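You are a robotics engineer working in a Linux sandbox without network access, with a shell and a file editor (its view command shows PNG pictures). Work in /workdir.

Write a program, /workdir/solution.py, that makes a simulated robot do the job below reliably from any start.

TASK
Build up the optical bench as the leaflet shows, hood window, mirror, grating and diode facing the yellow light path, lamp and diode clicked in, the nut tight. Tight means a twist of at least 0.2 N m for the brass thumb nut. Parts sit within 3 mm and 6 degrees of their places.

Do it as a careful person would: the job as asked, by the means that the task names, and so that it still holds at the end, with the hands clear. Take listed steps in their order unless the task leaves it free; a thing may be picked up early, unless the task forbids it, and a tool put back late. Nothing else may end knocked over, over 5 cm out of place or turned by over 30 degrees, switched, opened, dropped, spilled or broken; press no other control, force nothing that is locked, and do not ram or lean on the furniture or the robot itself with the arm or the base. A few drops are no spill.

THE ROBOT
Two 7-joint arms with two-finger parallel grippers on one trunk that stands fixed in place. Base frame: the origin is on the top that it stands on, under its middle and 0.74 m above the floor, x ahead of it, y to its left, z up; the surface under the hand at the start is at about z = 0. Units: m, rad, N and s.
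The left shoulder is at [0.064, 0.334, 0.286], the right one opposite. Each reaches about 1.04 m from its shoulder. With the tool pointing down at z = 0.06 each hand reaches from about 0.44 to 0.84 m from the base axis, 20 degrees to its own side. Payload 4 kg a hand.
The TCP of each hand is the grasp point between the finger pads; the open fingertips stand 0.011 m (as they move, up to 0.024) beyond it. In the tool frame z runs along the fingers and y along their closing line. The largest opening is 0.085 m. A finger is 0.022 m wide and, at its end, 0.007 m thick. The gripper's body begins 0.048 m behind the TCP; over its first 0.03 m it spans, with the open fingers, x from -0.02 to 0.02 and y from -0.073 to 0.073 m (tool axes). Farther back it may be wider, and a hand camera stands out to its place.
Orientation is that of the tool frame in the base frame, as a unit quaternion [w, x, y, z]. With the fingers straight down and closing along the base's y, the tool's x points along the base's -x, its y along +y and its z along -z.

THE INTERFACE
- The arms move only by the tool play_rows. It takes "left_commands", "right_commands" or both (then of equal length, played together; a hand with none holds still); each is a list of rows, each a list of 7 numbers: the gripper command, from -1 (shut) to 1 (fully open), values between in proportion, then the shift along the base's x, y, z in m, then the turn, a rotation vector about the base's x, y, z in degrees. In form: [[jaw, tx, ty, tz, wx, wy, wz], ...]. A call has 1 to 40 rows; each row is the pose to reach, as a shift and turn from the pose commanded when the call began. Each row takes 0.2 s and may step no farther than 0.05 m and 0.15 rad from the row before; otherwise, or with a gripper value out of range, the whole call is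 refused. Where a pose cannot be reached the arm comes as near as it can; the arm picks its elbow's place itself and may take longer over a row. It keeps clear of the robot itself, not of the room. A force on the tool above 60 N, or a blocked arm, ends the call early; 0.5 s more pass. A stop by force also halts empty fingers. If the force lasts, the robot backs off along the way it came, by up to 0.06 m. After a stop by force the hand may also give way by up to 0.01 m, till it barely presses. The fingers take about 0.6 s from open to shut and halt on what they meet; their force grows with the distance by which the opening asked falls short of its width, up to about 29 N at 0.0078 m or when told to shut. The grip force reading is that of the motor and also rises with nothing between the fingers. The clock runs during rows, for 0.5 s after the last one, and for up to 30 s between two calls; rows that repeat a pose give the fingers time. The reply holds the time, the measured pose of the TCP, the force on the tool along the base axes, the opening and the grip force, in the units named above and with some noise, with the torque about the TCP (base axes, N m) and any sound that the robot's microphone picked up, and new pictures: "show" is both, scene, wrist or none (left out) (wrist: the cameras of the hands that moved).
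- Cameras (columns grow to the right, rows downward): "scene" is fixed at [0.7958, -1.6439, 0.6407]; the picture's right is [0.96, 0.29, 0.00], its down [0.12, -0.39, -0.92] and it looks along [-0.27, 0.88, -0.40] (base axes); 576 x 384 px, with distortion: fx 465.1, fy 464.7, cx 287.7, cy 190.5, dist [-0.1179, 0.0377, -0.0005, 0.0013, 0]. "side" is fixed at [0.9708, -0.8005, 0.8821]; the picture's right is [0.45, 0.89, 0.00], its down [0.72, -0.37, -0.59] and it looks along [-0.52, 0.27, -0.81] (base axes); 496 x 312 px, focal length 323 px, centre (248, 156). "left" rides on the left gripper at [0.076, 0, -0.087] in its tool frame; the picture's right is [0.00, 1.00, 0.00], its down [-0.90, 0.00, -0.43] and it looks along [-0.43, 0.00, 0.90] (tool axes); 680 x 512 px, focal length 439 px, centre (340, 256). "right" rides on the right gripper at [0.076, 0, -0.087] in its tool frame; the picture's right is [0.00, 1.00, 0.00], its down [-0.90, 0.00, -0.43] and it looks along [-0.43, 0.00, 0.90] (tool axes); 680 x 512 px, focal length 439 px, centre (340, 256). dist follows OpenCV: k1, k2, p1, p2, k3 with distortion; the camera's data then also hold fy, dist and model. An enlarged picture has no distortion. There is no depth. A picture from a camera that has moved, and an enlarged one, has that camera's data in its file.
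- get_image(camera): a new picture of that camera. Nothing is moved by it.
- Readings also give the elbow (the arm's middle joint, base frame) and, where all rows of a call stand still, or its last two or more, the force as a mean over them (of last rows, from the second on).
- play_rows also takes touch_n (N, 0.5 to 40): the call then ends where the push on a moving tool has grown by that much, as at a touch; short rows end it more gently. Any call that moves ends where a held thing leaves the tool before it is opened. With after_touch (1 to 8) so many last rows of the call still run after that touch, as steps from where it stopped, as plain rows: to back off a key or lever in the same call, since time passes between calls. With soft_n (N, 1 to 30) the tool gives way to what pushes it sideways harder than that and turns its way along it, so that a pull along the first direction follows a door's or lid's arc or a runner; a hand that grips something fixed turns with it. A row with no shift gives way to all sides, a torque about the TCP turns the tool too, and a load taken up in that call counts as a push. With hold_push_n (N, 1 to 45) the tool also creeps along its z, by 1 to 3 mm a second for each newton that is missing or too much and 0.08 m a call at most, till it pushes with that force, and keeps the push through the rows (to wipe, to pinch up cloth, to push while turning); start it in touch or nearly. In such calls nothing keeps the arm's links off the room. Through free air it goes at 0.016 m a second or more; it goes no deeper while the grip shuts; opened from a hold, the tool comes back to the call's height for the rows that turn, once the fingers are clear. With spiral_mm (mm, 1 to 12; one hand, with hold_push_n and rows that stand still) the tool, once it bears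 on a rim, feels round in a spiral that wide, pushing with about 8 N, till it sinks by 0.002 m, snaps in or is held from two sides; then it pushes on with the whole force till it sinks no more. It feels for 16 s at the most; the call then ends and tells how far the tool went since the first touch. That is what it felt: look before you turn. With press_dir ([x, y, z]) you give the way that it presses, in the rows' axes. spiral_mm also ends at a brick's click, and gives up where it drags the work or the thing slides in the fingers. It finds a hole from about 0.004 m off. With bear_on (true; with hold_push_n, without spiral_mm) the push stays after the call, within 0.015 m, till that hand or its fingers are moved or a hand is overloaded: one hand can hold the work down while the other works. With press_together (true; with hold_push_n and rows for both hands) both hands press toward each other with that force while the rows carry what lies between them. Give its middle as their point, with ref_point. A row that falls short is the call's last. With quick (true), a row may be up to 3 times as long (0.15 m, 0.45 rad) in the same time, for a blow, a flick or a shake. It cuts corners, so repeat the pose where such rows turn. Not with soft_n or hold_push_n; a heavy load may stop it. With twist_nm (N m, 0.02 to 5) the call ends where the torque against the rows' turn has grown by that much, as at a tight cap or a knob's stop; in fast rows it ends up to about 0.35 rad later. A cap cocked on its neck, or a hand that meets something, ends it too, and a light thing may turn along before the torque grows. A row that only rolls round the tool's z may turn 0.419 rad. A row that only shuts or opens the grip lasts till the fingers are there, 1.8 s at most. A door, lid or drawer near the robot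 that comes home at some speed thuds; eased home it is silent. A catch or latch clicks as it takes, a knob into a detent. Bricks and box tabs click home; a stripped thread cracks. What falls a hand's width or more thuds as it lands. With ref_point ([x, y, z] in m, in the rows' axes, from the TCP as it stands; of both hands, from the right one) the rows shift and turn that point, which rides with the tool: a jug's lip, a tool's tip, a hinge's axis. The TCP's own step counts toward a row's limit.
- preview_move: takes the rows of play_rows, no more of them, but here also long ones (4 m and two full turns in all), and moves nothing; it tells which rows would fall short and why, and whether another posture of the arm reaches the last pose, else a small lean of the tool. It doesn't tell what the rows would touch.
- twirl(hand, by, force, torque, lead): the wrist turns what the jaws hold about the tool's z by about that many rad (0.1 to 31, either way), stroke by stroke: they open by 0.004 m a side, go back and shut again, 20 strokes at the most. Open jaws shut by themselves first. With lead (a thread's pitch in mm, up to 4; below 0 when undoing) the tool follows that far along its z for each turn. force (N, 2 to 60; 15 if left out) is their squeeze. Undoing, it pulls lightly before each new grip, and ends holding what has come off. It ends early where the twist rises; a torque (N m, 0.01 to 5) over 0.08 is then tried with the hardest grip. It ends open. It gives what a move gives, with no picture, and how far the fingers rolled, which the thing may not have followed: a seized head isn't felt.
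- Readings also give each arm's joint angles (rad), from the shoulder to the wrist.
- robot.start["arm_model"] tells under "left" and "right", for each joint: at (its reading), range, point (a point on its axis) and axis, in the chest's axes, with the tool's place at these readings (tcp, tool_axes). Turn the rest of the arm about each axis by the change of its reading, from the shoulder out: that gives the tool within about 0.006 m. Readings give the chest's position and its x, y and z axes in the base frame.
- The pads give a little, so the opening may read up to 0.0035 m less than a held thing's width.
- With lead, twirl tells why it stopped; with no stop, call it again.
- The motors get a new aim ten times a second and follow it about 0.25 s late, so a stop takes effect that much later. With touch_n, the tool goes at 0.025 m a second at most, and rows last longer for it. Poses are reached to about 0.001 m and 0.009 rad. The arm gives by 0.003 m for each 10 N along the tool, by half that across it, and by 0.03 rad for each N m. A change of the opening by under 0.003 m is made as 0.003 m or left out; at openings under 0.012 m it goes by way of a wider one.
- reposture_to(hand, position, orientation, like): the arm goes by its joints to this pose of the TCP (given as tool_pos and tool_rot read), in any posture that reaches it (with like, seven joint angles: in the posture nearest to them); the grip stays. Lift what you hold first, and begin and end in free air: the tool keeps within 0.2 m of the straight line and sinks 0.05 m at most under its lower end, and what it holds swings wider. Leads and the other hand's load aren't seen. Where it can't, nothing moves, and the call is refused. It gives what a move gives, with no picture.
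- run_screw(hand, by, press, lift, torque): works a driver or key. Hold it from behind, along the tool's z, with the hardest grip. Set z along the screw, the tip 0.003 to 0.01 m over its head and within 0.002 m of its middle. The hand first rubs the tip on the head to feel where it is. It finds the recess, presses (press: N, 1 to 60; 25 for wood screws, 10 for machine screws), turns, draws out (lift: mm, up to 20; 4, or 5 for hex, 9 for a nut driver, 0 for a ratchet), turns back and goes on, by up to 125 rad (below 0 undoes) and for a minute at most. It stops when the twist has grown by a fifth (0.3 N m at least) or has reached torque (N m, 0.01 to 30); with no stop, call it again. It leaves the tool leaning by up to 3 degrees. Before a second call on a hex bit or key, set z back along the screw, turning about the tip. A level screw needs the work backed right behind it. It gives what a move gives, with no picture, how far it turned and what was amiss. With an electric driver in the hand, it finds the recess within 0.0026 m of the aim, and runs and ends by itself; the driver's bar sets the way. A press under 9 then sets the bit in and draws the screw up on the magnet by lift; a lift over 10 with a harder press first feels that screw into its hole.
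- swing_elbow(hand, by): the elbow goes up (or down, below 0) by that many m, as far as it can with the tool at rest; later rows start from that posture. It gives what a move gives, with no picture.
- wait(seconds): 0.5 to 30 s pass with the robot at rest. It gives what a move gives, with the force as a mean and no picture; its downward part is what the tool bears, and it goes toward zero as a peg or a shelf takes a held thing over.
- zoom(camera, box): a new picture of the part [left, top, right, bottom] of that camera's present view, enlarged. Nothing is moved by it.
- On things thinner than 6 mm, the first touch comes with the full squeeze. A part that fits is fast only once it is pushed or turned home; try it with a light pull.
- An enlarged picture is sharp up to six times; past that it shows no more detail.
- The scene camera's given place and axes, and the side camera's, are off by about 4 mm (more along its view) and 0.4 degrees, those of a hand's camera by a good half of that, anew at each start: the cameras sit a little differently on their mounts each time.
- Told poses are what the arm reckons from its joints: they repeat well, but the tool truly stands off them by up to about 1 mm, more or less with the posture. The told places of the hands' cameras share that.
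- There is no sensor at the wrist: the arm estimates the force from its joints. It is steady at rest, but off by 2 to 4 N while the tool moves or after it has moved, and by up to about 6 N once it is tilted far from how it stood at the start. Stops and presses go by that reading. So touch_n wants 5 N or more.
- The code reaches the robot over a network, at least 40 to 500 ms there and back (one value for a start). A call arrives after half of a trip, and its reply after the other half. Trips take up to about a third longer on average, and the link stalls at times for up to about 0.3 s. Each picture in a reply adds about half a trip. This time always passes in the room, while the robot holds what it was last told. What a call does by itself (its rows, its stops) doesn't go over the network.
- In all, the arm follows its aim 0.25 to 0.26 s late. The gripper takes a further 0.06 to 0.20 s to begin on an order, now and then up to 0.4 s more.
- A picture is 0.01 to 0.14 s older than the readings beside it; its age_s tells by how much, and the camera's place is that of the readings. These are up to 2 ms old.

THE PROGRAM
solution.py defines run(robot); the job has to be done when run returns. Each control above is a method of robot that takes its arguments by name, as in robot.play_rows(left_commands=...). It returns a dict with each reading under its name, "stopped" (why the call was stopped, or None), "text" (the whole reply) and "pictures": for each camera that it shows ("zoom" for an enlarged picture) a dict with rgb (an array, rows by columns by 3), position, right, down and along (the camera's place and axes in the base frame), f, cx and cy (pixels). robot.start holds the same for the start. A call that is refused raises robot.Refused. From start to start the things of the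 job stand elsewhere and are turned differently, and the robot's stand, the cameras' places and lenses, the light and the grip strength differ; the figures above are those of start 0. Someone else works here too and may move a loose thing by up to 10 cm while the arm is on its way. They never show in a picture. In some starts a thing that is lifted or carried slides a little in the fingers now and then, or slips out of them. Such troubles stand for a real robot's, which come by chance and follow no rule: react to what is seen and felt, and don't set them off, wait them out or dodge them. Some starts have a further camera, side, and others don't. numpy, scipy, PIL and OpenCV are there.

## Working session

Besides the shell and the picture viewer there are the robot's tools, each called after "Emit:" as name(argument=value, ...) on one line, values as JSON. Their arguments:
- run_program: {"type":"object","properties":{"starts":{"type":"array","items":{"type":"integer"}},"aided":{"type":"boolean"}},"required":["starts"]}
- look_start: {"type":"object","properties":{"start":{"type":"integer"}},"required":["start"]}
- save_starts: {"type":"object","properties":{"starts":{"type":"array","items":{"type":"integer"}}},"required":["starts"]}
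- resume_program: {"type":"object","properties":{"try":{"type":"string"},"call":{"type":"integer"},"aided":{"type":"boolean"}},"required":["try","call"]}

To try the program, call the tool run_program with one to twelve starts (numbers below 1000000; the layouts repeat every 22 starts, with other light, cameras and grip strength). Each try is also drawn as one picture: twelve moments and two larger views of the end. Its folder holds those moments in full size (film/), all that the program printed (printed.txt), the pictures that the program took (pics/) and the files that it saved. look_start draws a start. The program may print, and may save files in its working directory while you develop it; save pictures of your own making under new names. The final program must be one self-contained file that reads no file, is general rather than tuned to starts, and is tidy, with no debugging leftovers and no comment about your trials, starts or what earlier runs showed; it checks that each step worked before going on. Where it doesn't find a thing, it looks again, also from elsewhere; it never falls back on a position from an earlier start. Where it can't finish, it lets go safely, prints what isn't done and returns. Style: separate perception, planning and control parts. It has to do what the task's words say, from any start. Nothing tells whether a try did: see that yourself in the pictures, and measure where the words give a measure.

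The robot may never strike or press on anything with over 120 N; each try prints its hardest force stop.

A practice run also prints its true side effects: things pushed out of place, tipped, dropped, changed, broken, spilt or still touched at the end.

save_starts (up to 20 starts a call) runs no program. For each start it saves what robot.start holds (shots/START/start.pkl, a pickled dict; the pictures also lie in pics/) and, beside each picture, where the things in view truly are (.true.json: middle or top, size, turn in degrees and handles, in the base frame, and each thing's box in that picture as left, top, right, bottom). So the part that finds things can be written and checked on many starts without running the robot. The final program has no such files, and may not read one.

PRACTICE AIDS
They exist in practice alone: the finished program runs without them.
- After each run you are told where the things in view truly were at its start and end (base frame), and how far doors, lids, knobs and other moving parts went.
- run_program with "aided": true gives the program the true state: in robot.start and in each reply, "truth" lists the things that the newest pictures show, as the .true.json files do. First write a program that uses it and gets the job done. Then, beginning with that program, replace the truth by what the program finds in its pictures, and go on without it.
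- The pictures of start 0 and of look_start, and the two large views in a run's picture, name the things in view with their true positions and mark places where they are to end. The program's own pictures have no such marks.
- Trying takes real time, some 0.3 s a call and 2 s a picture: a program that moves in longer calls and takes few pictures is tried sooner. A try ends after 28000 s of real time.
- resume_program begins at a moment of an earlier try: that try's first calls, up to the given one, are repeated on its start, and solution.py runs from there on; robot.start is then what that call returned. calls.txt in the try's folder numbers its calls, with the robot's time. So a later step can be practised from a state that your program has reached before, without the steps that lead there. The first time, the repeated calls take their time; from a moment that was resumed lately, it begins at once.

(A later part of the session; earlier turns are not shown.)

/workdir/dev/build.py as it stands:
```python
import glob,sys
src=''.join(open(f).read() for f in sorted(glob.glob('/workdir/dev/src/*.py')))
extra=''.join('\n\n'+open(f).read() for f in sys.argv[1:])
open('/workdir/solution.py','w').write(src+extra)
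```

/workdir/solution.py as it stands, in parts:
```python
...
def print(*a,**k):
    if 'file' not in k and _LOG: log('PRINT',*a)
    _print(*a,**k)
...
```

```bash
cd /workdir && cat dev/src/30_view.py dev/src/32_bench.py
```

```text
# ======================================================================================
# Perception
# ======================================================================================

class Camera:
    """A hand camera: how it sits on the tool, and what is white to it."""

    MOUNT = pose(np.array([[0, -0.9027, -0.4303], [1, 0, 0], [0, -0.4303, 0.9027]]) / np.hypot(0.9027, 0.4303) ** np.array([0, 1, 1]),
                 (0.0757, 0, -0.087))

    def __init__(self, picture):
        self.f, self.size = picture["f"], np.array(picture["rgb"].shape[1::-1])
        self.error, self.turn, self.shift, self._offsets = np.eye(4), np.eye(3), np.zeros(3), []
        self.white, self.table = np.zeros(3), np.zeros(3)

    @property
    def mount(self):
        return self.MOUNT @ self.error

    def view(self, picture, tool, opening, links):
        """The view of a picture.  Its told pose is finer than the tool's, but stands off it by a fixed amount."""
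        told, nominal = told_pose(picture), tool @ self.MOUNT
        self._offsets.append(np.concatenate([pos(nominal) - pos(told), spin_of(rot(nominal) @ rot(told).T)]))
        mean = np.mean(self._offsets[:40], axis=0)
        self.shift, self.turn = mean[:3], spin(mean[3:])
        return View(self, picture, told, [(hand_for(opening).shape, tool), (links, np.eye(4))])

    def balance(self, view, bench):
        """Takes the grey of the bench as neutral, and notes the tone of the table round it."""
        spots = grid(np.arange(-170, 171, 10), np.arange(-120, 121, 10), [PLATE])
        outside = (np.abs(spots[:, :2]) - (115, 68)).max(1)
        uv, _, shown = view.shows(carry(bench, spots * MM))
        tones = tones_of(sample(view.rgb, uv))
        self.white, self.table = (np.median(tones[shown & where], 0) for where in (outside < -5, outside > 20))
        self.white[2] = self.table[2]

    def pixels(self, tool, points):
        """Where whole pictures from the tool poses would show the points, and whether they would."""
        local = carry(inverse(tool @ self.mount), points)
        uv = self.size / 2 + self.f * local[..., :2] / np.maximum(local[..., 2:], 1e-3)
        return uv, ((uv > 8) & (uv < self.size - 8)).all(-1)


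class View:
    """A picture, the pose of its camera (x right, y down, z along) and what hides things in it."""

    def __init__(self, camera, picture, told, robot_parts):
        self.camera, self.told, self.robot_parts = camera, told, robot_parts
        self.rgb, self.f = np.ascontiguousarray(picture["rgb"]), picture["f"]
        self.centre = np.array([picture["cx"], picture["cy"]]) - 0.5

    @property
    def T(self):
        return pose(self.camera.turn @ rot(self.told), pos(self.told) + self.camera.shift) @ self.camera.error

    def project(self, points):
        """Pixel places and depths of points."""
        T = self.T
        local = (points - pos(T)) @ rot(T)
        depth = np.maximum(local[..., 2], 1e-3)
        return self.centre + self.f * local[..., :2] / depth[..., None], depth

    def rays(self, uv):
        flat = (np.asarray(uv, float) - self.centre) / self.f
        return unit(np.concatenate([flat, np.ones_like(flat[..., :1])], -1)) @ rot(self.T).T

    def past_hand(self):
        """The part of the picture that looks past the fingers and the arm."""
        height, width = self.rgb.shape[:2]
        ways = self.rays(grid(np.arange(1.5, height, 4), np.arange(1.5, width, 4))[:, ::-1])
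        hidden = hidden_by(self.robot_parts, pos(self.T) + ways, pos(self.T))
        hidden = cv2.dilate(hidden.reshape(len(range(2, height, 4)), -1).astype(np.uint8), np.ones((3, 3)))
        return cv2.resize(hidden, (width, height), interpolation=cv2.INTER_NEAREST) == 0

    def mask(self, shape, T):
        """Notes that a thing in the hand hides a part of the picture."""
        self.robot_parts.append((shape, T))
        vars(self).pop("past_hand", None)

    def shows(self, points, others=()):
        """Pixel places and depths of points, and whether the picture shows them."""
        uv, depth = self.project(points)
        height, width = self.rgb.shape[:2]
        shown = ((uv > 3) & (uv < (width - 4, height - 4))).all(-1)
        doubtful = shown & ~self.past_hand[np.clip(uv[..., 1], 0, height - 1).astype(int), np.clip(uv[..., 0], 0, width - 1).astype(int)]
        shown[doubtful] = ~hidden_by(self.robot_parts, points[doubtful], pos(self.T))
        shown[shown] = ~hidden_by(others, points[shown], pos(self.T))
        return uv, depth, shown

    def labels(self):
        """The index in LABELS of each pixel."""
        smooth = cv2.bilateralFilter(self.rgb, 5, 18, 2)
        red, blue, light = np.moveaxis(tones_of(smooth) - self.camera.white.astype(np.float32), -1, 0)
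        table = self.camera.table - self.camera.white
        tinted = np.hypot(red - table[0], blue - table[1]) < 0.055
        if (tinted & (light > -0.7)).mean() > 0.1:
            light = light - np.clip(np.percentile(light[::4, ::4][tinted[::4, ::4]], 60), -0.5, 0.3)
        self.light = light.astype(np.float16)
        rules = {
            "table": tinted & (light > -0.8) & (light < 0.35),
            "red": (red > 0.45) & (blue > -0.5) & (red + blue > 0.2),
            "blue": (red < -0.2) & (blue > 0.2),
            "green": (red < -0.28) & (blue < -0.2) & (blue - 0.5 * red < 0),
            "brass": (blue < -0.52) & (red > -0.2),
            "floor": (red > 0.06) & (red - blue > 0.15) & (light < -0.45) & (light > -1.3),
            "dark": light < -0.75,
            "copper": (red > 0.12) & (blue < -0.17),
            "tan": (np.abs(red - 0.025) < 0.055) & (blue < -0.092) & (blue > -0.24) & (light < 0.25),
            "grey": np.hypot(red, blue) < 0.2}
        return np.select(list(rules.values()), [np.uint8(LABELS.index(name)) for name in rules], np.uint8(LABELS.index("other")))

    def has(self, *names):
        """A map of the pixels with one of these labels."""
        return np.isin(LABELS, names)[self.labels]

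    def labels_at(self, uv):
        height, width = self.labels.shape
        return self.labels[np.clip(uv[..., 1] + 0.5, 0, height - 1).astype(int), np.clip(uv[..., 0] + 0.5, 0, width - 1).astype(int)]

    def outline(self, things):
        """A map that is 1 where things, given as (shape, pose), would show."""
        mask = np.zeros(self.rgb.shape[:2], np.uint8)
        for shape, T in things:
            for solid in shape.solids:
                uv, depth = self.project(carry(T, solid.corners))
                if depth.min() > 0.01:
                    cv2.fillConvexPoly(mask, cv2.convexHull(uv.round().astype(np.int32)), 1)
        return mask.astype(np.float32)

    def explained(self, known):
        """A map that is 1 where the picture shows the bare table or one of the known things."""
        def near(mask, size):
            return cv2.dilate(mask.astype(np.uint8), np.ones((int(size * self.f / 439) | 1,) * 2)) > 0

        benches, caddies = ([thing for thing in known if thing[0] in kinds] for kinds in ((BENCH,), CADDIES))
        parts = [thing for thing in known if thing[0] not in (BENCH, *CADDIES)] + [(POSTS, T) for _, T in benches]
        edges = self.edge_field(0)
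        clear = near(self.outline(parts), 9) | self.has("table") & (edges[..., 0] + edges[..., 2] < 0.5)
        for plates, bare in ((caddies, self.has(*GROUND)),
                             (benches, self.has("table") | self.has("dark", "grey") & (self.light < -0.3))):
            clear |= near(self.outline(plates), 15) & ~near(~near(bare, 9), 9)
        return cv2.medianBlur((clear & self.past_hand).astype(np.uint8), 3)

    @functools.lru_cache(16)
    def edge_field(self, level):
        """The colour structure tensor of the picture shrunk by 2 ** level, in units of a clear edge."""
        image = self.rgb.astype(np.float32)
        for _ in range(level):
            image = cv2.pyrDown(image)
        image = cv2.GaussianBlur(image, (0, 0), 0.6 if level else 0.8)
        light = cv2.GaussianBlur(image.mean(2), (0, 0), 4) + 60
        gx, gy = (cv2.Scharr(image, cv2.CV_32F, *way) / 32 for way in ((1, 0), (0, 1)))
        field = np.dstack([dot(gx, gx), dot(gx, gy), dot(gy, gy)]) / light[..., None] ** 2
        clear = max(0.03, 4 * np.sqrt(np.percentile(field[::3, ::3, 0] + field[::3, ::3, 2], 35)))
        return (field / clear ** 2).astype(np.float32)


def told_pose(picture):
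    return pose(spin(spin_of(np.column_stack([picture[k] for k in ("right", "down", "along")]))), picture["position"])


def fixed_view(picture):
    """The view of a fixed camera, freed of its distortion."""
    K = np.array([[picture["f"], 0, picture["cx"]], [0, picture["f"], picture["cy"]], [0, 0, 1]])
    rgb = cv2.undistort(np.ascontiguousarray(picture["rgb"]), K, np.array(picture.get("dist", [0.0] * 5), float))
    return View(Camera(picture), {**picture, "rgb": rgb}, told_pose(picture), [])


def tones_of(rgb):
    """Logarithms of red over green, of blue over green and of the brightness."""
    logs = np.log(rgb.astype(np.float32) + 4)
    return np.stack([logs[..., 0] - logs[..., 1], logs[..., 2] - logs[..., 1], logs.max(-1)], -1)


def blurred(image, size):
    return cv2.blur(image.astype(np.float32), (int(size) | 1,) * 2)


def sample(image, uv):
    """An image's values at the places uv, zero outside it."""
    flat = uv.reshape(-1, 2).astype(np.float32)
    padded = np.zeros((len(flat) // 1024 + 1, 1024, 2), np.float32)
    padded.reshape(-1, 2)[:len(flat)] = np.clip(flat, -1e4, 1e4)
    values = cv2.remap(image, padded, None, cv2.INTER_LINEAR)
    return values.reshape((-1,) + image.shape[2:])[:len(flat)].reshape(uv.shape[:-1] + image.shape[2:])


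def hidden_by(others, points, eye):
    """Whether points are hidden from the eye by other things, given as (shape, pose)."""
    hidden = np.zeros(points.shape[:-1], bool)
    for shape, T in others:
        local, ways = (points - pos(T)) @ rot(T), unit((eye - points) @ rot(T))
        aside = cross(shape.middle - local, ways)
        near = ~hidden & (dot(aside, aside) < shape.reach ** 2)
        if near.any():
            hidden[near] = shape.hides(local[near], ways[near], np.linalg.norm(eye - points[near], axis=-1))
    return hidden


class Trace:
    """The edges that a shape would show in a view at several poses, and the picture's edges near them."""

    def __init__(self, shape, T, view, slack, others=(), stride=1):
        pick, camera = slice(None, None, stride), view.T
        tangent, outward = shape.tangent[pick], shape.outward[pick]
        way = unit(carry(inverse(T), pos(camera)[None]) - shape.edge[pick])
        first, second = dot(way, shape.first[pick]), dot(way, shape.second[pick])
        owner, index = np.nonzero((np.maximum(first, second) > 0.1) | shape.is_outline[pick])
        way, crease = way[owner, index], np.minimum(first, second)[owner, index] > 0
        side = unit(cross(tangent[index], way))
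        side *= np.where(dot(side, outward[index]) < 0, -1, 1)[:, None]
        local = shape.edge[pick][index] + shape.radius[pick][index, None] * np.where(crease[:, None], outward[index], side)
        points = np.einsum("nij,nj->ni", rot(T)[owner], local) + pos(T)[owner]
        uv, depth, shown = view.shows(points, others)
        shown[shown] = ~shape.hides(local[shown], way[shown])
        owner, index, points, way, crease, uv, depth = (a[shown] for a in (owner, index, points, way, crease, uv, depth))
        plane = cross(points - pos(camera), np.einsum("nij,nj->ni", rot(T)[owner], tangent[index])) @ rot(camera)
        plane /= np.hypot(plane[:, 0], plane[:, 1])[:, None] + 1e-12
        self.owner, self.index, self.points, self.uv = owner, index * stride, points, uv
        self.normal, self.push, self.pixel = plane[:, :2], plane @ rot(camera).T, depth / view.f
        self.length = stride * (shape.length * shape.weight)[self.index] * np.sqrt(
            np.maximum(1 - dot(way, tangent[index]) ** 2, 0))
        self.blunt = crease & (shape.radius[self.index] > 0.3 * MM)
        self._search(view, slack)

    def _search(self, view, slack):
        """Finds each sample's offset to the picture's edges, and how well they bear it out (0 to 1)."""
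        pixel = np.median(self.pixel) if len(self.pixel) else 1.0
        level = int(np.clip(np.round(np.log2(slack / pixel / 1.8)), 0, 3))
        step = self.pixel * 2 ** level
        spread = np.clip(slack / pixel / 2 ** level, 0.7, 5)
        offsets = np.arange(-np.ceil(2.2 * spread) - 1, np.ceil(2.2 * spread) + 2, dtype=np.float32)
        normal = self.normal.astype(np.float32)
        field = sample(view.edge_field(level), (self.uv / 2 ** level).astype(np.float32)[:, None] + offsets[:, None] * normal[:, None])
        nx, ny = normal.T[:, :, None]
        across = nx * nx * field[..., 0] + 2 * nx * ny * field[..., 1] + ny * ny * field[..., 2]
        strength = np.sqrt(np.maximum(across - 3 * (field[..., 0] + field[..., 2] - across), 0))
        before, here, after = strength[:, :-2], strength[:, 1:-1], strength[:, 2:]
        peak = (here >= before) & (here > after)
        place = offsets[1:-1] + peak * (after - before) / np.maximum(4 * here - 2 * before - 2 * after, 1e-6)
        support = peak * np.maximum(here - 0.2, 0) / (here + 0.6) * np.exp(-0.5 * (place / np.float32(spread)) ** 2)
        self.support, vote = support.max(1), support * support * support
        self.offset = step * (vote * place).sum(1) / (vote.sum(1) + 1e-12)
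        self.slack = spread * step

    def trust(self):
        """The weights of the offsets in a least squares fit."""
        return self.length * self.support / (self.support + 0.15) * np.where(self.blunt, 0.3, 1) / self.slack ** 2 / (4 * MM)

    def total(self, values, count):
        """The sums of values over the samples of each of the poses."""
        return sparse.csr_matrix((np.ones(len(self.owner)), (self.owner, np.arange(len(self.owner)))),
                                 (count, len(self.owner))) @ values


def fit(shape, T, views, slacks, others=(), stride=1, freedom=np.eye(6), prior=None):
    """Moves poses till the shape's edges lie on those of the views, one step for each slack.

    Motions are shifts and turns about the shape's middle.  The columns of freedom are the allowed ones;
    a prior is an expected pose and the information matrix of the motion away from it.
    """
    for slack in slacks:
        centre = carry(T, shape.middle[None])[:, 0]
        H = np.tile(np.diag([1, 1, 1] + [shape.reach ** 2] * 3) * 0.3 / slack ** 2, (len(T), 1, 1))
        pull = np.zeros((len(T), 6))
        for view in views:
            trace = Trace(shape, T, view, slack, others, stride)
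            J = np.hstack([trace.push, cross(trace.points - centre[trace.owner], trace.push)])
            weighted = trace.trust()[:, None] * J
            H += trace.total((weighted[:, :, None] * J[:, None]).reshape(-1, 36), len(T)).reshape(-1, 6, 6)
            pull += trace.total(weighted * trace.offset[:, None], len(T))
        if prior:
            expected, information = prior
            H += information
            pull += np.hstack([carry(expected, shape.middle[None])[..., 0, :] - centre, spin_of(rot(expected) @ transposed(rot(T)))]) @ information
        step = np.linalg.solve(freedom.T @ H @ freedom, (pull @ freedom)[..., None])[..., 0] @ freedom.T
        T = shifted(turned(T, step[:, 3:], centre), step[:, :3])
    return T


def edge_support(shape, T, views, slack, others=(), stride=1):
    """For each pose: the length of edge that the views bear out, and the length that they should show."""
    found, due = np.zeros(len(T)), np.zeros(len(T))
    for view in views:
        trace = Trace(shape, T, view, slack, others, stride)
        found += trace.total(trace.length * trace.support, len(T))
        due += trace.total(trace.length, len(T))
    return found, due


def overhead(view, image, cells, shape):
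    """An image as seen from straight above on a grid of points, and where the view shows them."""
    uv, _ = view.project(cells)
    shown = sample(view.past_hand.astype(np.uint8), uv) > 0
    return sample(image, uv).reshape(shape + image.shape[2:]), shown.reshape(shape)


def best_rectangles(evidence, size, cell, count):
    """The likeliest places (x, y in cells, yaw) of a rectangle in a map that is 1 on it and -1 off it."""
    reach = int((np.hypot(*size) / 2 + 0.02) / cell)
    offsets = grid(*[np.arange(-reach, reach + 1) * cell] * 2)
    yaws, scores = np.radians(np.arange(0, 180, 4)), []
    for yaw in yaws:
        outside = (np.abs(offsets @ about(2, yaw)[:2, :2]) - np.array(size) / 2).max(1).reshape(2 * reach + 1, -1)
        template = np.where(outside < 0, np.where(outside > -0.016, 1, 0.4), -1.0 * (outside < 0.016))
        scores.append(cv2.filter2D(evidence.astype(np.float32), -1, template / np.abs(template).sum(),
                                   borderType=cv2.BORDER_CONSTANT))
    score, turn = np.max(scores, 0), np.argmax(scores, 0)
    peaks = np.argwhere(score == ndimage.maximum_filter(score, reach))
    peaks = peaks[np.argsort(-score[tuple(peaks.T)])[:count]]
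    return [(i, j, yaws[turn[i, j]]) for i, j in peaks if score[i, j] > 0.3]


FLAT, UPRIGHT = np.eye(6)[:, [0, 1, 5]], np.eye(6)[:, [0, 1, 2, 5]]


def fit_flat(shape, places, views):
    """Fits a plate at places (middle, yaw), either way round: the share of its edges that is seen, it, its pose."""
    T = np.array([pose(about(2, yaw + flip), middle * (1, 1, 0)) for middle, yaw in places for flip in (0, np.pi)])
    T = fit(shape, T, views, np.array([5, 4, 3, 2, 1.5, 1]) * MM, freedom=FLAT)
    found, due = edge_support(shape, T, views, 1.2 * MM)
    share = found / (due + 0.3 * shape.length @ shape.weight)
    return share.max(), shape, T[share.argmax()]


def find_bench(view):
    """The bench's pose if the view shows it: a dark grey plate with the right edges."""
    cell, eye, along = 4 * MM, pos(view.T), view.T[:3, 2]
    middle = eye - along * eye[2] / min(along[2], -0.5)
    steps = np.arange(-0.6, 0.6, cell)
    cells = grid(middle[0] + steps, middle[1] + steps, [PLATE * MM])
    rgb, shown = overhead(view, cv2.medianBlur(view.rgb, 5), cells, (len(steps),) * 2)
    logs = np.log(rgb + 4.0)
    is_plate = (np.ptp(logs, axis=-1) < 0.2) & (rgb.max(-1) < 0.68 * np.percentile(view.rgb.max(-1), 80))
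    places = best_rectangles(np.where(is_plate, 1, -1) * shown, (0.23, 0.136), cell, 3)
    if not places:
        return 0.0, None
    return fit_flat(BENCH, [(cells[i * len(steps) + j], yaw) for i, j, yaw in places], [view])[::2]


def calibrate(camera, views, bench, slacks):
    """Finds the bench's pose together with the way that the camera really sits on the tool."""
    prior = np.diag(1 / np.array([1, 1, 1 * MM, 1] + [3 * MM] * 3 + [0.01] * 3) ** 2)
    for slack in slacks:
        state = np.concatenate([[0, 0, bench[2, 3], 0], pos(camera.error), spin_of(rot(camera.error))])
        H, pull = prior.copy(), -prior @ state
        for view in views:
            trace, eye = Trace(BENCH, bench[None], view, slack), view.T
            J = np.hstack([trace.push, cross(trace.points - pos(bench), trace.push)[:, 2:],
                           -trace.push @ rot(eye), -cross(trace.points - pos(eye), trace.push) @ rot(eye)])
            weighted = 0.2 * trace.trust()[:, None] * J
            H, pull = H + weighted.T @ J, pull + weighted.T @ trace.offset
        step = np.linalg.solve(H, pull)
        bench = shifted(turned(bench, step[3] * Z, pos(bench)), step[:3])
        camera.error = camera.error @ pose(spin(step[7:]), step[4:7])
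    for view in views:
        vars(view).pop("past_hand", None)
    return bench
```

```bash
cd /workdir && cat dev/src/34_search.py dev/src/36_space.py dev/src/40_limb.py; awk 'length>130' dev/src/*.py | wc -l;  awk 'length>120' dev/src/*.py | wc -l; python3 -m pyflakes --version 2>&1 | head -1
```

```text
def find_caddies(views, centre):
    """The caddies that the views show near a place, as (shape, pose)."""
    cell, steps = 4 * MM, np.arange(-0.6, 0.6, 4 * MM)
    cells = grid(centre[0] + steps, centre[1] + steps, [8 * MM])
    votes, seen = np.zeros((2, len(steps), len(steps)))
    for view in views:
        tone, shown = overhead(view, np.float32(view.has("tan")) - view.has("table"), cells, votes.shape)
        votes, seen = votes + tone * shown, seen + np.abs(tone) * shown
    places = best_rectangles(votes / (seen + 0.5), (0.17, 0.13), cell, 3)
    found = []
    for i, j, yaw in places:
        place = np.array([centre[0] + steps[i], centre[1] + steps[j], 0])
        share, shape, T = max((fit_flat(shape, [(place, yaw)], best_views(views, place, 0.1)) for shape in CADDIES),
                              key=lambda result: result[0])
        if share > 0.3:
            found.append((shape, T))
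    return found


def best_views(views, place, reach, count=4):
    """Sharp views from different sides that show the place, with some bare ground round it."""
    ring = place + reach * np.vstack([heading(np.arange(24) * np.pi / 12) * r for r in (0.7, 1.1, 1.5)])
    worth = np.zeros(len(views))
    for k, view in enumerate(views):
        uv, depth, shown = view.shows(np.vstack([place, ring]))
        bare = np.isin(view.labels_at(uv[shown]), [LABELS.index(name) for name in GROUND])
        if shown[0]:
            worth[k] = min(bare.mean() + 0.02, 0.4) * np.sqrt(shown.mean() * min(view.f / depth[0], 2500))
    ways, chosen = unit([pos(view.T) - place for view in views]), []
    floor = 0.12 * worth.max(initial=0)
    while len(chosen) < count and worth.max(initial=0) > floor:
        chosen.append(worth.argmax())
        worth *= np.minimum(1, 0.3 + 1.5 * np.linalg.norm(ways - ways[chosen[-1]], axis=1))
        worth[chosen[-1]] = 0
    return [views[k] for k in chosen]


def likely_places(labels, views, centre, span, known):
    """Places near a centre where the views agree on a small unknown thing with these labels, the likeliest first."""
    steps = np.arange(-span, span, 6 * MM)
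    cells = grid(centre[0] + steps, centre[1] + steps, np.array([8, 16, 24, 34, 46, 64]) * MM)
    votes, seen = np.zeros((2, len(cells)))
    for view in views:
        uv, scale = view.project(cells)[0], MM * view.f / view.project(centre)[1]
        explained = view.explained(known)
        openness = np.clip(2.5 * blurred(explained, 90 * scale) - 0.5, 0, 1) * view.past_hand
        votes += sample(openness * blurred(view.has(*labels) * (1 - explained) - 0.4 * view.has(*GROUND), 14 * scale), uv)
        seen += sample(np.maximum(openness, np.float32(0.3) * view.past_hand), uv)
    score = ndimage.gaussian_filter(np.maximum(votes / (seen + 1), 0).reshape(len(steps), len(steps), -1), 0.8)
    peaks = np.flatnonzero((score == ndimage.maximum_filter(score, (5, 5, 9))) & (score > 0.05))
    return cells[peaks[np.argsort(-score.ravel()[peaks])]]


def colour_match(shape, T, views, others=(), samples=None):
    """How well the views' labels go with the shape at each pose; 1 if they all do.

    With a number of samples it is a quick guess, which takes no account of what is hidden.
    """
    pick = shape.order[:samples or 500]
    points, normals, areas = shape.points[pick], shape.normals[pick], shape.areas[pick]
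    world, total = carry(T, points), np.zeros(len(T))
    for view in views:
        way = unit(carry(inverse(T), pos(view.T)[None]) - shape.middle)[:, 0]
        facing = way @ normals.T
        owner, index = np.nonzero(facing > 0)
        if samples:
            uv, shown = view.project(world[owner, index])[0], True
        else:
            uv, _, shown = view.shows(world[owner, index], others)
            shown[shown] = ~shape.hides(points[index[shown]], way[owner[shown]])
        colours = shape.colours[pick][index]
        reflected = 2 * facing[owner, index] * (rot(T)[:, 2] @ normals.T)[owner, index] - dot(rot(T)[:, 2], way)[owner]
        colours[(colours == COLOURS.index("metal")) & (reflected < 0)] = COLOURS.index("mirroring")
        agreement = AGREEMENT[colours, view.labels_at(uv)]
        total += np.bincount(owner, shown * agreement * areas[index] * facing[owner, index], len(T))
    return total / (len(views) * areas.sum() / 4)


def merit(shape, T, views, others=(), slack=0.8 * MM):
    """How well the views bear out the shape at each pose, by its edges and by its colours."""
    found, due = edge_support(shape, T, views, slack, others)
    usual = 0.4 * len(views) * shape.length @ shape.weight
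    return 1.5 * (found - 0.15 * due) / (0.5 * due + 0.5 * usual) + 0.5 * colour_match(shape, T, views, others)


def lowest(shape, T):
    return (rot(T)[..., 2, :] @ shape.corners.T).min(-1) + T[..., 2, 3]


def distinct(part, T, count, angle):
    """The first few of the poses that differ from each other by more than an angle or a few millimetres."""
    centres, kept = carry(T, part.shape.middle[None])[:, 0], []
    for k in range(len(T)):
        turns = angle_between(rot(T[kept])[:, None], rot(T[k] @ part.twins)).min(1)
        if not ((turns < angle) & (np.linalg.norm(centres[kept] - centres[k], axis=1) < angle * 0.02)).any():
            kept.append(k)
            if len(kept) == count:
                break
    return T[kept]


FLIPS = pose(Rotation.create_group("O").as_matrix())


def turned_over(part, T):
    """The poses that a part could be mistaken for: quarter turns about its own middle or axis."""
    spins = pose(about(2, np.arange(12) * np.pi / 6)) if part is HOOD else FLIPS[:0]
    middle = part.shape.middle * (Z if part is HOOD else 1)
    turns = np.concatenate([FLIPS, spins, spins @ pose(about(0, np.pi))])
    return T @ pose(t=middle) @ turns @ pose(t=-middle)


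def laid_flat(shape, T):
    """The poses turned so that their most upright axis is upright, standing on the table or on a caddy."""
    up = rot(T)[np.arange(len(T)), :, np.abs(rot(T)[:, 2]).argmax(1)]
    up = up * np.sign(up[:, 2:])
    T = turned(T, unit(cross(up, Z)) * np.arccos(np.minimum(up[:, 2:], 1)), carry(T, shape.middle[None])[:, 0])
    low = lowest(shape, T)
    return shifted(T, (8 * MM * (low > 4 * MM) - low)[:, None] * Z)


def is_flat(shape, T):
    """Whether poses are such as laid_flat gives."""
    return (np.abs(rot(T)[..., 2, :]).max(-1) > 1 - 1e-9) & (np.abs(np.abs(lowest(shape, T) - 4 * MM) - 4 * MM) < 1e-6)


def jittered(shape, T, size, rng):
    """The poses moved at random by about so much."""
    centres = carry(T, shape.middle[None])[:, 0]
    return shifted(turned(T, rng.normal(0, 0.6 * size / shape.reach, centres.shape), centres), rng.normal(0, 0.7 * size, centres.shape))


def refine(part, T, views, others=(), slacks=(2.5, 1.5, 1)):
    """Fits the poses to the views; returns them and their merits, the best first.  Lying flat counts a little."""
    shape, slacks = part.shape, np.array(slacks) * MM
    T = fit(shape, T, views, slacks, others)
    flat = laid_flat(shape, T)
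    flat = flat[np.abs(carry(flat, shape.corners) - carry(T, shape.corners)).max((1, 2)) < 6 * MM]
    if len(flat):
        T = np.concatenate([fit(shape, distinct(part, flat, 12, 0.1), views, slacks[1:], others, freedom=FLAT), T])
    worth = merit(shape, T, views, others, slacks[-1]) + 0.04 * is_flat(shape, T) - 40 * np.maximum(-lowest(shape, T) - 1.5 * MM, 0)
    order = np.argsort(-worth)
    return T[order], worth[order]


def guesses(part, place, views, level):
    """Poses near a place, on ground of about this level, whose colours go with the views, found by random climbing."""
    shape, rng, count = part.shape, np.random.default_rng(1), 120 if part.is_round else 500
    R = Rotation.random(count, rng).as_matrix()
    R[::2] = about(2, rng.uniform(0, 2 * np.pi, count // 2)) @ rot(FLIPS[rng.integers(24, size=count // 2)])
    T = pose(R, place + rng.normal(0, 8 * MM, (count, 3)) - R @ shape.middle)
    T = shifted(T, (level + rng.uniform(0, 10 * MM, count) - lowest(shape, T))[:, None] * Z)
    worth = np.full(count, -np.inf)
    for size in np.geomspace(8 * MM, 1.5 * MM, 15):
        trial = jittered(shape, T, size, rng)
        low = lowest(shape, trial)
        gain = colour_match(shape, trial, views, samples=110) - 25 * (np.maximum(-low, 0) + np.maximum(low - level - 0.012, 0))
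        T[gain > worth], worth = trial[gain > worth], np.maximum(gain, worth)
    return distinct(part, T[np.argsort(-worth)], 14 if part.is_round else 36, 0.35)


def search(part, T, views, others):
    """The poses of a part that the views bear out best, and their merits, starting from rough poses."""
    shape, rng = part.shape, np.random.default_rng(2)
    T, worth = refine(part, fit(shape, T, views, np.array([4, 3]) * MM, stride=2), views)
    if worth[0] < 0.45 * part.enough:
        return T, worth
    T, _ = refine(part, distinct(part, np.concatenate([T[:3], turned_over(part, T[0])]), 50, 0.15), views)
    T = distinct(part, T, 4, 0.15)
    T, _ = refine(part, np.concatenate([T, jittered(shape, T[[0, 0, 1 % len(T)] * 7], 4 * MM, rng)]), views)
    return refine(part, distinct(part, T, 5, 0.15), views, others, (1.5, 1, 0.8))


def overflow(part, T, views, known):
    """The share of a thin band round the part's outline that has its labels too, and is no known thing."""
    shares = []
    for view in views:
        scale = MM * view.f / view.project(pos(T))[1]
        away = cv2.distanceTransform(np.uint8(1 - view.outline([(part.shape, T)])), cv2.DIST_L2, 3) / scale
        band = (away > 3) & (away < 8) & view.past_hand
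        shares.append((view.has(*part.labels) & (view.explained(known) == 0))[band].sum() / (band.sum() + 1))
    return np.median(shares)


class Relief:
    """The heights of whatever else stands round the bench: the space that no view has seen through."""

    CELL, SPAN, TOP = 8 * MM, 0.7, 0.288

    def __init__(self, centre):
        steps = np.arange(-self.SPAN, self.SPAN, self.CELL)
        self.axes = (centre[0] + steps, centre[1] + steps, np.arange(self.CELL / 2, self.TOP, self.CELL))
        self.solid = np.ones([len(axis) for axis in self.axes], bool)
        self.on_table, self.on_floor = np.zeros((2,) + self.solid.shape[:2], bool)
        self.origin = np.array([axis[0] for axis in self.axes])

    def carve(self, view, known):
        """Clears the space through which a view sees the bare table, the floor or a known thing."""
        clear = view.explained(known)
        room = cv2.distanceTransform(np.pad(clear, 1), cv2.DIST_L2, 3)[1:-1, 1:-1]
        index = np.nonzero(self.solid)
        uv, depth = view.project(self.origin + self.CELL * np.column_stack(index))
        self.solid[index] = sample(room, uv) < 0.55 * self.CELL * view.f / depth
        uv = view.project(grid(*self.axes[:2], [0.0]))[0].reshape(self.on_table.shape + (2,))
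        floor, ground = (sample(blurred(view.has(*names) & view.past_hand, 17), uv) for names in (("floor",), ("floor", *GROUND)))
        self.on_floor |= (floor > 0.15) & (ground > 0.7)
        self.on_table |= sample(blurred(view.has("table") * clear, 5), uv) > 0.95
        for stale in ("table", "heights", "field", "walls"):
            vars(self).pop(stale, None)

    def table(self):
        """How far each cell lies inside the outline of the table top."""
        top = np.zeros(self.on_table.shape, np.uint8)
        cells = np.argwhere(ndimage.binary_opening(self.on_table, iterations=3))
        if len(cells):
            cv2.fillConvexPoly(top, cv2.convexHull(cells[:, ::-1].astype(np.int32)), 1)
        return self.CELL * ndimage.distance_transform_edt(top)

    def heights(self):
        """The tops of the uncleared columns that stand on the table; small holes in them are bridged."""
        heights = self.CELL * (self.solid[..., 0] & ~(self.on_floor & (self.table < 0.03)))
        for k in range(1, self.solid.shape[2]):
            heights[self.solid[..., k] & (heights >= max(k - 3, 1) * self.CELL - MM)] = (k + 1) * self.CELL
        return heights * (ndimage.binary_opening(heights > 0, np.ones((3, 3))) | (heights > 0.035))

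    def field(self):
        levels = np.arange(self.CELL / 2, self.TOP + 0.1, self.CELL)
        gaps = ndimage.distance_transform_edt(levels > self.heights[..., None])
        return Field((gaps - 0.7) * self.CELL, self.origin, self.CELL)

    def walls(self):
        """How far each cell lies from the distant unseen ground, on which something of any height may stand."""
        offsets = grid(*self.axes[:2]) - self.origin[:2] - self.SPAN
        far = (np.hypot(*offsets.T) > 0.56) & (np.hypot(*grid(*self.axes[:2]).T) > 0.6)
        unseen = ndimage.binary_opening(self.heights > self.TOP - MM, iterations=5, border_value=1)
        return self.CELL * ndimage.distance_transform_edt(~(far.reshape(unseen.shape) & unseen))

    @property
    def bulky(self):
        """The cells under things that are larger than any part."""
        bulky = ndimage.binary_opening(self.heights > 0, np.ones((3, 3)), 4)
        return ndimage.binary_dilation(bulky, np.ones((3, 3)), 3, self.heights > 0)

    def under(self, places, cells):
        """The values of a map of the cells under places."""
        index = np.clip((places[..., :2] - self.origin[:2]) / self.CELL + 0.5, 0, len(cells) - 1).astype(int)
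        return cells[index[..., 0], index[..., 1]]


# ======================================================================================
# Planning
# ======================================================================================

class Limb:
    """The geometry of one arm; the left one is the mirror image of the right one."""

    LOW = np.array([-3.054, -2.199, -3.054, 0.035, -3.054, -2.042, -3.054])
    HIGH = np.array([3.054, 2.199, 3.054, 2.53, 3.054, 2.042, 3.054])
    AXES = ((2, 1), (1, 1), (2, -1), (1, 1), (2, -1), (1, 1), (2, -1))
    LINKS = np.array([[0.06, -0.33, 0.2858], [0, -0.0054, 0], [0, -0.0064, 0.2104], [0, 0.0064, 0.2104],
                      [0, 0.0064, 0.2084], [0, 0.0002, 0.1059], [0, 0.0002, 0.1675]])
    UPPER, FORE, FLANGE, WRIST = 0.4208, 0.3143, 0.142, 0.3095
    LEVERS = np.array([0.7, 0.7, 0.5, 0.55, 0.25, 0.3, 0.2])
    SWIVELS = np.radians([-54, -36, -18, 0, 18, 36, 54])

    def __init__(self, side):
        self.mirror = np.array([1.0, 1.0 if side == "right" else -1.0, 1.0])
        self.shoulder = self.LINKS[0] * self.mirror

    def chain(self, q):
        """The joints' places and axes, and the tool's pose."""
        R, place = np.eye(3), np.zeros(np.shape(q)[:-1] + (3,))
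        places, axes = [], []
        for k, (link, (axis, sign)) in enumerate(zip(self.LINKS, self.AXES)):
            place = place + R @ link
            R = R @ about(axis, sign * q[..., k])
            places.append(place * self.mirror)
            axes.append(sign * R[..., axis] * self.mirror * self.mirror[1])
        tool = pose(R * (-1, -1, 1) * np.outer(self.mirror, self.mirror), (place + self.FLANGE * R[..., 2]) * self.mirror)
        return np.stack(places, -2), np.stack(axes, -2), tool

    def tool(self, q):
        return self.chain(q)[2]

    def balls(self, q):
        """Balls that cover the upper arm and the forearm: centres, radii."""
        places = self.chain(q)[0]
        shoulder, elbow, wrist = places[..., 0:1, :], places[..., 3:4, :], places[..., 5:6, :]
        upper, fore = np.linspace(0, 1, 7)[:, None], np.linspace(0, 1, 6)[1:, None]
        return (np.concatenate([shoulder + upper * (elbow - shoulder), elbow + fore * (wrist - elbow)], -2),
                np.array([0.07] + [0.06] * 5 + [0.07] + [0.052] * 5))

    def links(self, q):
        """The column, the upper arm and the forearm, as a shape that hides things."""
        shoulder, elbow, wrist = self.chain(q)[0][[0, 3, 5]]
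        shape = Shape()
        for a, b in ((shoulder * (1, 1, 0), shoulder + 0.04 * Z), (shoulder, elbow), (elbow, wrist)):
            shape.solids.append(Solid(frame(*(a + b) / 2 / MM, unit(b - a)), (0.056, 0.056, np.linalg.norm(b - a) / 2), True))
        return shape

    def postures(self, T):
        """Joint angles that nearly reach the tool poses, for several places of the elbow."""
        R = rot(T) * np.outer(self.mirror, self.mirror)
        wrist = pos(T) * self.mirror - self.WRIST * R[..., 2] - self.LINKS[0]
        span, way = np.linalg.norm(wrist, axis=-1), unit(wrist)
        bend = np.arccos(np.clip((span ** 2 - self.UPPER ** 2 - self.FORE ** 2) / (2 * self.UPPER * self.FORE), -1, 1))
        ahead = (self.UPPER ** 2 - self.FORE ** 2 + span ** 2) / (2 * span)
        aside = unit(cross(Z, way))
        out = (np.cos(self.SWIVELS)[:, None] * cross(way, aside)[..., None, :]
               + np.sin(self.SWIVELS)[:, None] * aside[..., None, :])
        elbow = (ahead[..., None] * way)[..., None, :] + np.sqrt(np.maximum(self.UPPER ** 2 - ahead ** 2, 0))[..., None, None] * out
        upper, fore = unit(elbow), wrist[..., None, :] - elbow
        q1, q2 = np.arctan2(upper[..., 1], upper[..., 0]), np.arccos(np.clip(upper[..., 2], -1, 1))
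        base = about(2, q1) @ about(1, q2)
        fore = np.einsum("...ji,...j->...i", base, fore)
        q3, q4 = -np.arctan2(fore[..., 1], fore[..., 0]), np.broadcast_to(bend[..., None], q1.shape)
        W = transposed(base @ about(2, -q3) @ about(1, q4)) @ (R * (-1, -1, 1))[..., None, :, :]
        back = np.cos(q3) < 0
        q1, q2, q3 = q1 - back * np.pi * np.sign(q1), np.where(back, -q2, q2), q3 - back * np.pi * np.sign(q3)
        return np.stack([q1, q2, q3, q4, -np.arctan2(W[..., 1, 2], W[..., 0, 2]), np.arccos(np.clip(W[..., 2, 2], -1, 1)),
                         -np.arctan2(W[..., 2, 1], -W[..., 2, 0])], -1)

    def room(self, q):
        """How far postures keep off the joints' limits and off singular postures, beyond a margin."""
        room = np.minimum(q - self.LOW, self.HIGH - q) - (0.1, 0.1, 0.15, 0.03, 0.15, 0.05, 0.1)
        return np.minimum(room.min(-1), np.minimum(q[..., 3] - 0.3, q[..., 5] - 0.15))

    def strain(self, q):
        """How awkward postures are."""
        room = self.room(q)
        return np.where(room > 0.04, 8 * np.maximum(0.29 - room, 0) ** 2, np.inf)

    def between(self, a, b):
        """Postures on the joints' straight way, at which the hand lies no more than 2 cm apart."""
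        return np.linspace(a, b, int(np.abs(b - a) @ self.LEVERS / 0.02) + 3)

    def track(self, q, T):
        """The postures with which the arm would follow rows of tool poses (rows along the first axis), and its misses."""
        path, misses = [], []
        for goal in T:
            for _ in range(3):
                places, axes, tool = self.chain(q)
                J = np.concatenate([cross(axes, pos(tool)[..., None, :] - places), 0.3 * axes], -1)
                miss = np.concatenate([pos(goal) - pos(tool), 0.15 * cross(transposed(rot(tool)), transposed(rot(goal))).sum(-2)], -1)
                step = (J @ np.linalg.solve(transposed(J) @ J + 2e-4 * np.eye(6), miss[..., None]))[..., 0]
                q = np.clip(q + np.clip(step, -0.3, 0.3), self.LOW + 0.03, self.HIGH - 0.03)
            path.append(q)
            misses.append(np.linalg.norm(miss, axis=-1))
        return np.array(path), np.array(misses)
14
60
python3.13: No module named pyflakes
```

```bash
cd /workdir && awk 'length>125 {print FILENAME":"FNR": "length": "$0}' dev/src/*.py; python3 dev/build.py; python3 - <<'EOF'
import ast,re,collections
src=open('/workdir/solution.py').read(); t=ast.parse(src)
names=collections.Counter(re.findall(r'[A-Za-z_]\w*',src))
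defs=set()
for n in ast.walk(t):
    if isinstance(n,(ast.FunctionDef,ast.ClassDef)): defs.add(n.name)
    if isinstance(n,ast.Name) and isinstance(n.ctx,ast.Store): defs.add(n.id)
    if isinstance(n,ast.Attribute) and isinstance(n.ctx,ast.Store): defs.add(n.attr)
    if isinstance(n,ast.arg): defs.add(n.arg)
print([d for d in defs if names[d]==1])
for f in ast.walk(t):
    if isinstance(f,ast.FunctionDef):
        st={n.id for n in ast.walk(f) if isinstance(n,ast.Name) and isinstance(n.ctx,ast.Store)}|{a.arg for a in f.args.args}
        ld={n.id for n in ast.walk(f) if isinstance(n,ast.Name) and isinstance(n.ctx,ast.Load)}
        u=st-ld-{'_','self'}
        if u: print(f.name,u)
EOF
```

```text
dev/src/30_view.py:10: 134:     MOUNT = pose(np.array([[0, -0.9027, -0.4303], [1, 0, 0], [0, -0.4303, 0.9027]]) / np.hypot(0.9027, 0.4303) ** np.array([0, 1, 1]),
dev/src/30_view.py:88: 137:         doubtful = shown & ~self.past_hand[np.clip(uv[..., 1], 0, height - 1).astype(int), np.clip(uv[..., 0], 0, width - 1).astype(int)]
dev/src/30_view.py:114: 129:         return np.select(list(rules.values()), [np.uint8(LABELS.index(name)) for name in rules], np.uint8(LABELS.index("other")))
dev/src/30_view.py:122: 133:         return self.labels[np.clip(uv[..., 1] + 0.5, 0, height - 1).astype(int), np.clip(uv[..., 0] + 0.5, 0, width - 1).astype(int)]
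dev/src/30_view.py:238: 135:         field = sample(view.edge_field(level), (self.uv / 2 ** level).astype(np.float32)[:, None] + offsets[:, None] * normal[:, None])
dev/src/30_view.py:279: 147:             pull += np.hstack([carry(expected, shape.middle[None])[..., 0, :] - centre, spin_of(rot(expected) @ transposed(rot(T)))]) @ information
dev/src/34_search.py:132: 136:     return shifted(turned(T, rng.normal(0, 0.6 * size / shape.reach, centres.shape), centres), rng.normal(0, 0.7 * size, centres.shape))
dev/src/34_search.py:143: 132:     worth = merit(shape, T, views, others, slacks[-1]) + 0.04 * is_flat(shape, T) - 40 * np.maximum(-lowest(shape, T) - 1.5 * MM, 0)
dev/src/34_search.py:159: 127:         gain = colour_match(shape, trial, views, samples=110) - 25 * (np.maximum(-low, 0) + np.maximum(low - level - 0.012, 0))
dev/src/36_space.py:23: 130:         floor, ground = (sample(blurred(view.has(*names) & view.past_hand, 17), uv) for names in (("floor",), ("floor", *GROUND)))
dev/src/38_scene.py:87: 127:         supports = (edge_support(shape, T[None], views, 1.2 * MM, others) for shape, T in [(BENCH, self.bench), *self.caddies])
dev/src/40_limb.py:51: 126:             shape.solids.append(Solid(frame(*(a + b) / 2 / MM, unit(b - a)), (0.056, 0.056, np.linalg.norm(b - a) / 2), True))
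dev/src/40_limb.py:64: 132:         elbow = (ahead[..., None] * way)[..., None, :] + np.sqrt(np.maximum(self.UPPER ** 2 - ahead ** 2, 0))[..., None, None] * out
dev/src/40_limb.py:97: 134:                 miss = np.concatenate([pos(goal) - pos(tool), 0.15 * cross(transposed(rot(tool)), transposed(rot(goal))).sum(-2)], -1)
dev/src/42_grasp.py:20: 130:     sizes, index = np.unique(np.broadcast_to(np.round(np.minimum(openings, Hand.WIDEST) / MM), T.shape[:-2]), return_inverse=True)
dev/src/42_grasp.py:89: 128:             found += [self._from_way(part, shape, centre, np.column_stack([cross(axis, way), axis, way]), step) for way in ways]
dev/src/44_plan.py:54: 140:         uprights = np.vstack([grid([x], [y], heights[heights < top]) for x, y, top in ((0, 0, 0.9), (0.06, 0.33, 0.3), (0.06, -0.33, 0.3))])
dev/src/44_plan.py:167: 135:                  + 40 * np.maximum(stretch - 0.66, 0) * (part is CELL) + sum(2.0 * (apart(T, failure) < 0.04) for failure in failures))
dev/src/44_plan.py:176: 131:             k, cost = cheapest(np.where(costs + extra < (best.cost if best else np.inf), costs + extra, np.inf), exact, most=20000)
dev/src/44_plan.py:222: 137:                 up[i] = np.minimum(up[i], extra + self.work_cost(part, places[k[i]] @ again[kind], grasps.width[order[kind]], LIFT, 0.0))
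dev/src/44_plan.py:247: 127:         """The tool poses of a stroke that turns the nut on its stud, or None.  A hand that can stand upright needs but one."""
dev/src/44_plan.py:254: 129:             costs = np.max([self.work_cost(NUT, T, NUT_WIDTH, 0.0, -MM) for T in strokes], 0) + 0.3 * angle_between(R, rot(tool))
dev/src/44_plan.py:331: 140:         self.worth = (inside & sample_view.past_hand[row, column]) * np.minimum(1, (heights[0] + 0.22) / np.linalg.norm(ways, axis=-1)) ** 3
dev/src/50_arm.py:44: 128:         rows = np.column_stack([np.full(len(poses), np.clip(2 * self.asked / Hand.WIDEST - 1, -1, 1)), pos(poses) - pos(origin),
dev/src/50_arm.py:78: 128:         """Pushes straight down, ever harder up to a force or till there is a click, and eases off; tells whether there was one.
dev/src/60_job.py:115: 128:         self.scene.bench = calibrate(self.arm.camera, views, bench, np.array([4, 4, 3, 3, 2, 2, 1, 1, 0.7, 0.5, 0.5, 0.4]) * MM)
dev/src/60_job.py:354: 128:         """Takes a part up and puts it in its seat, or down again in a way that leads there; tells whether it can be gripped."""
dev/src/60_job.py:401: 128:         """Runs the nut down between the upright fingers and works it tight; tells whether it has borne the tightening twist."""
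['is_finger', 'LIGHT_PATH']
```

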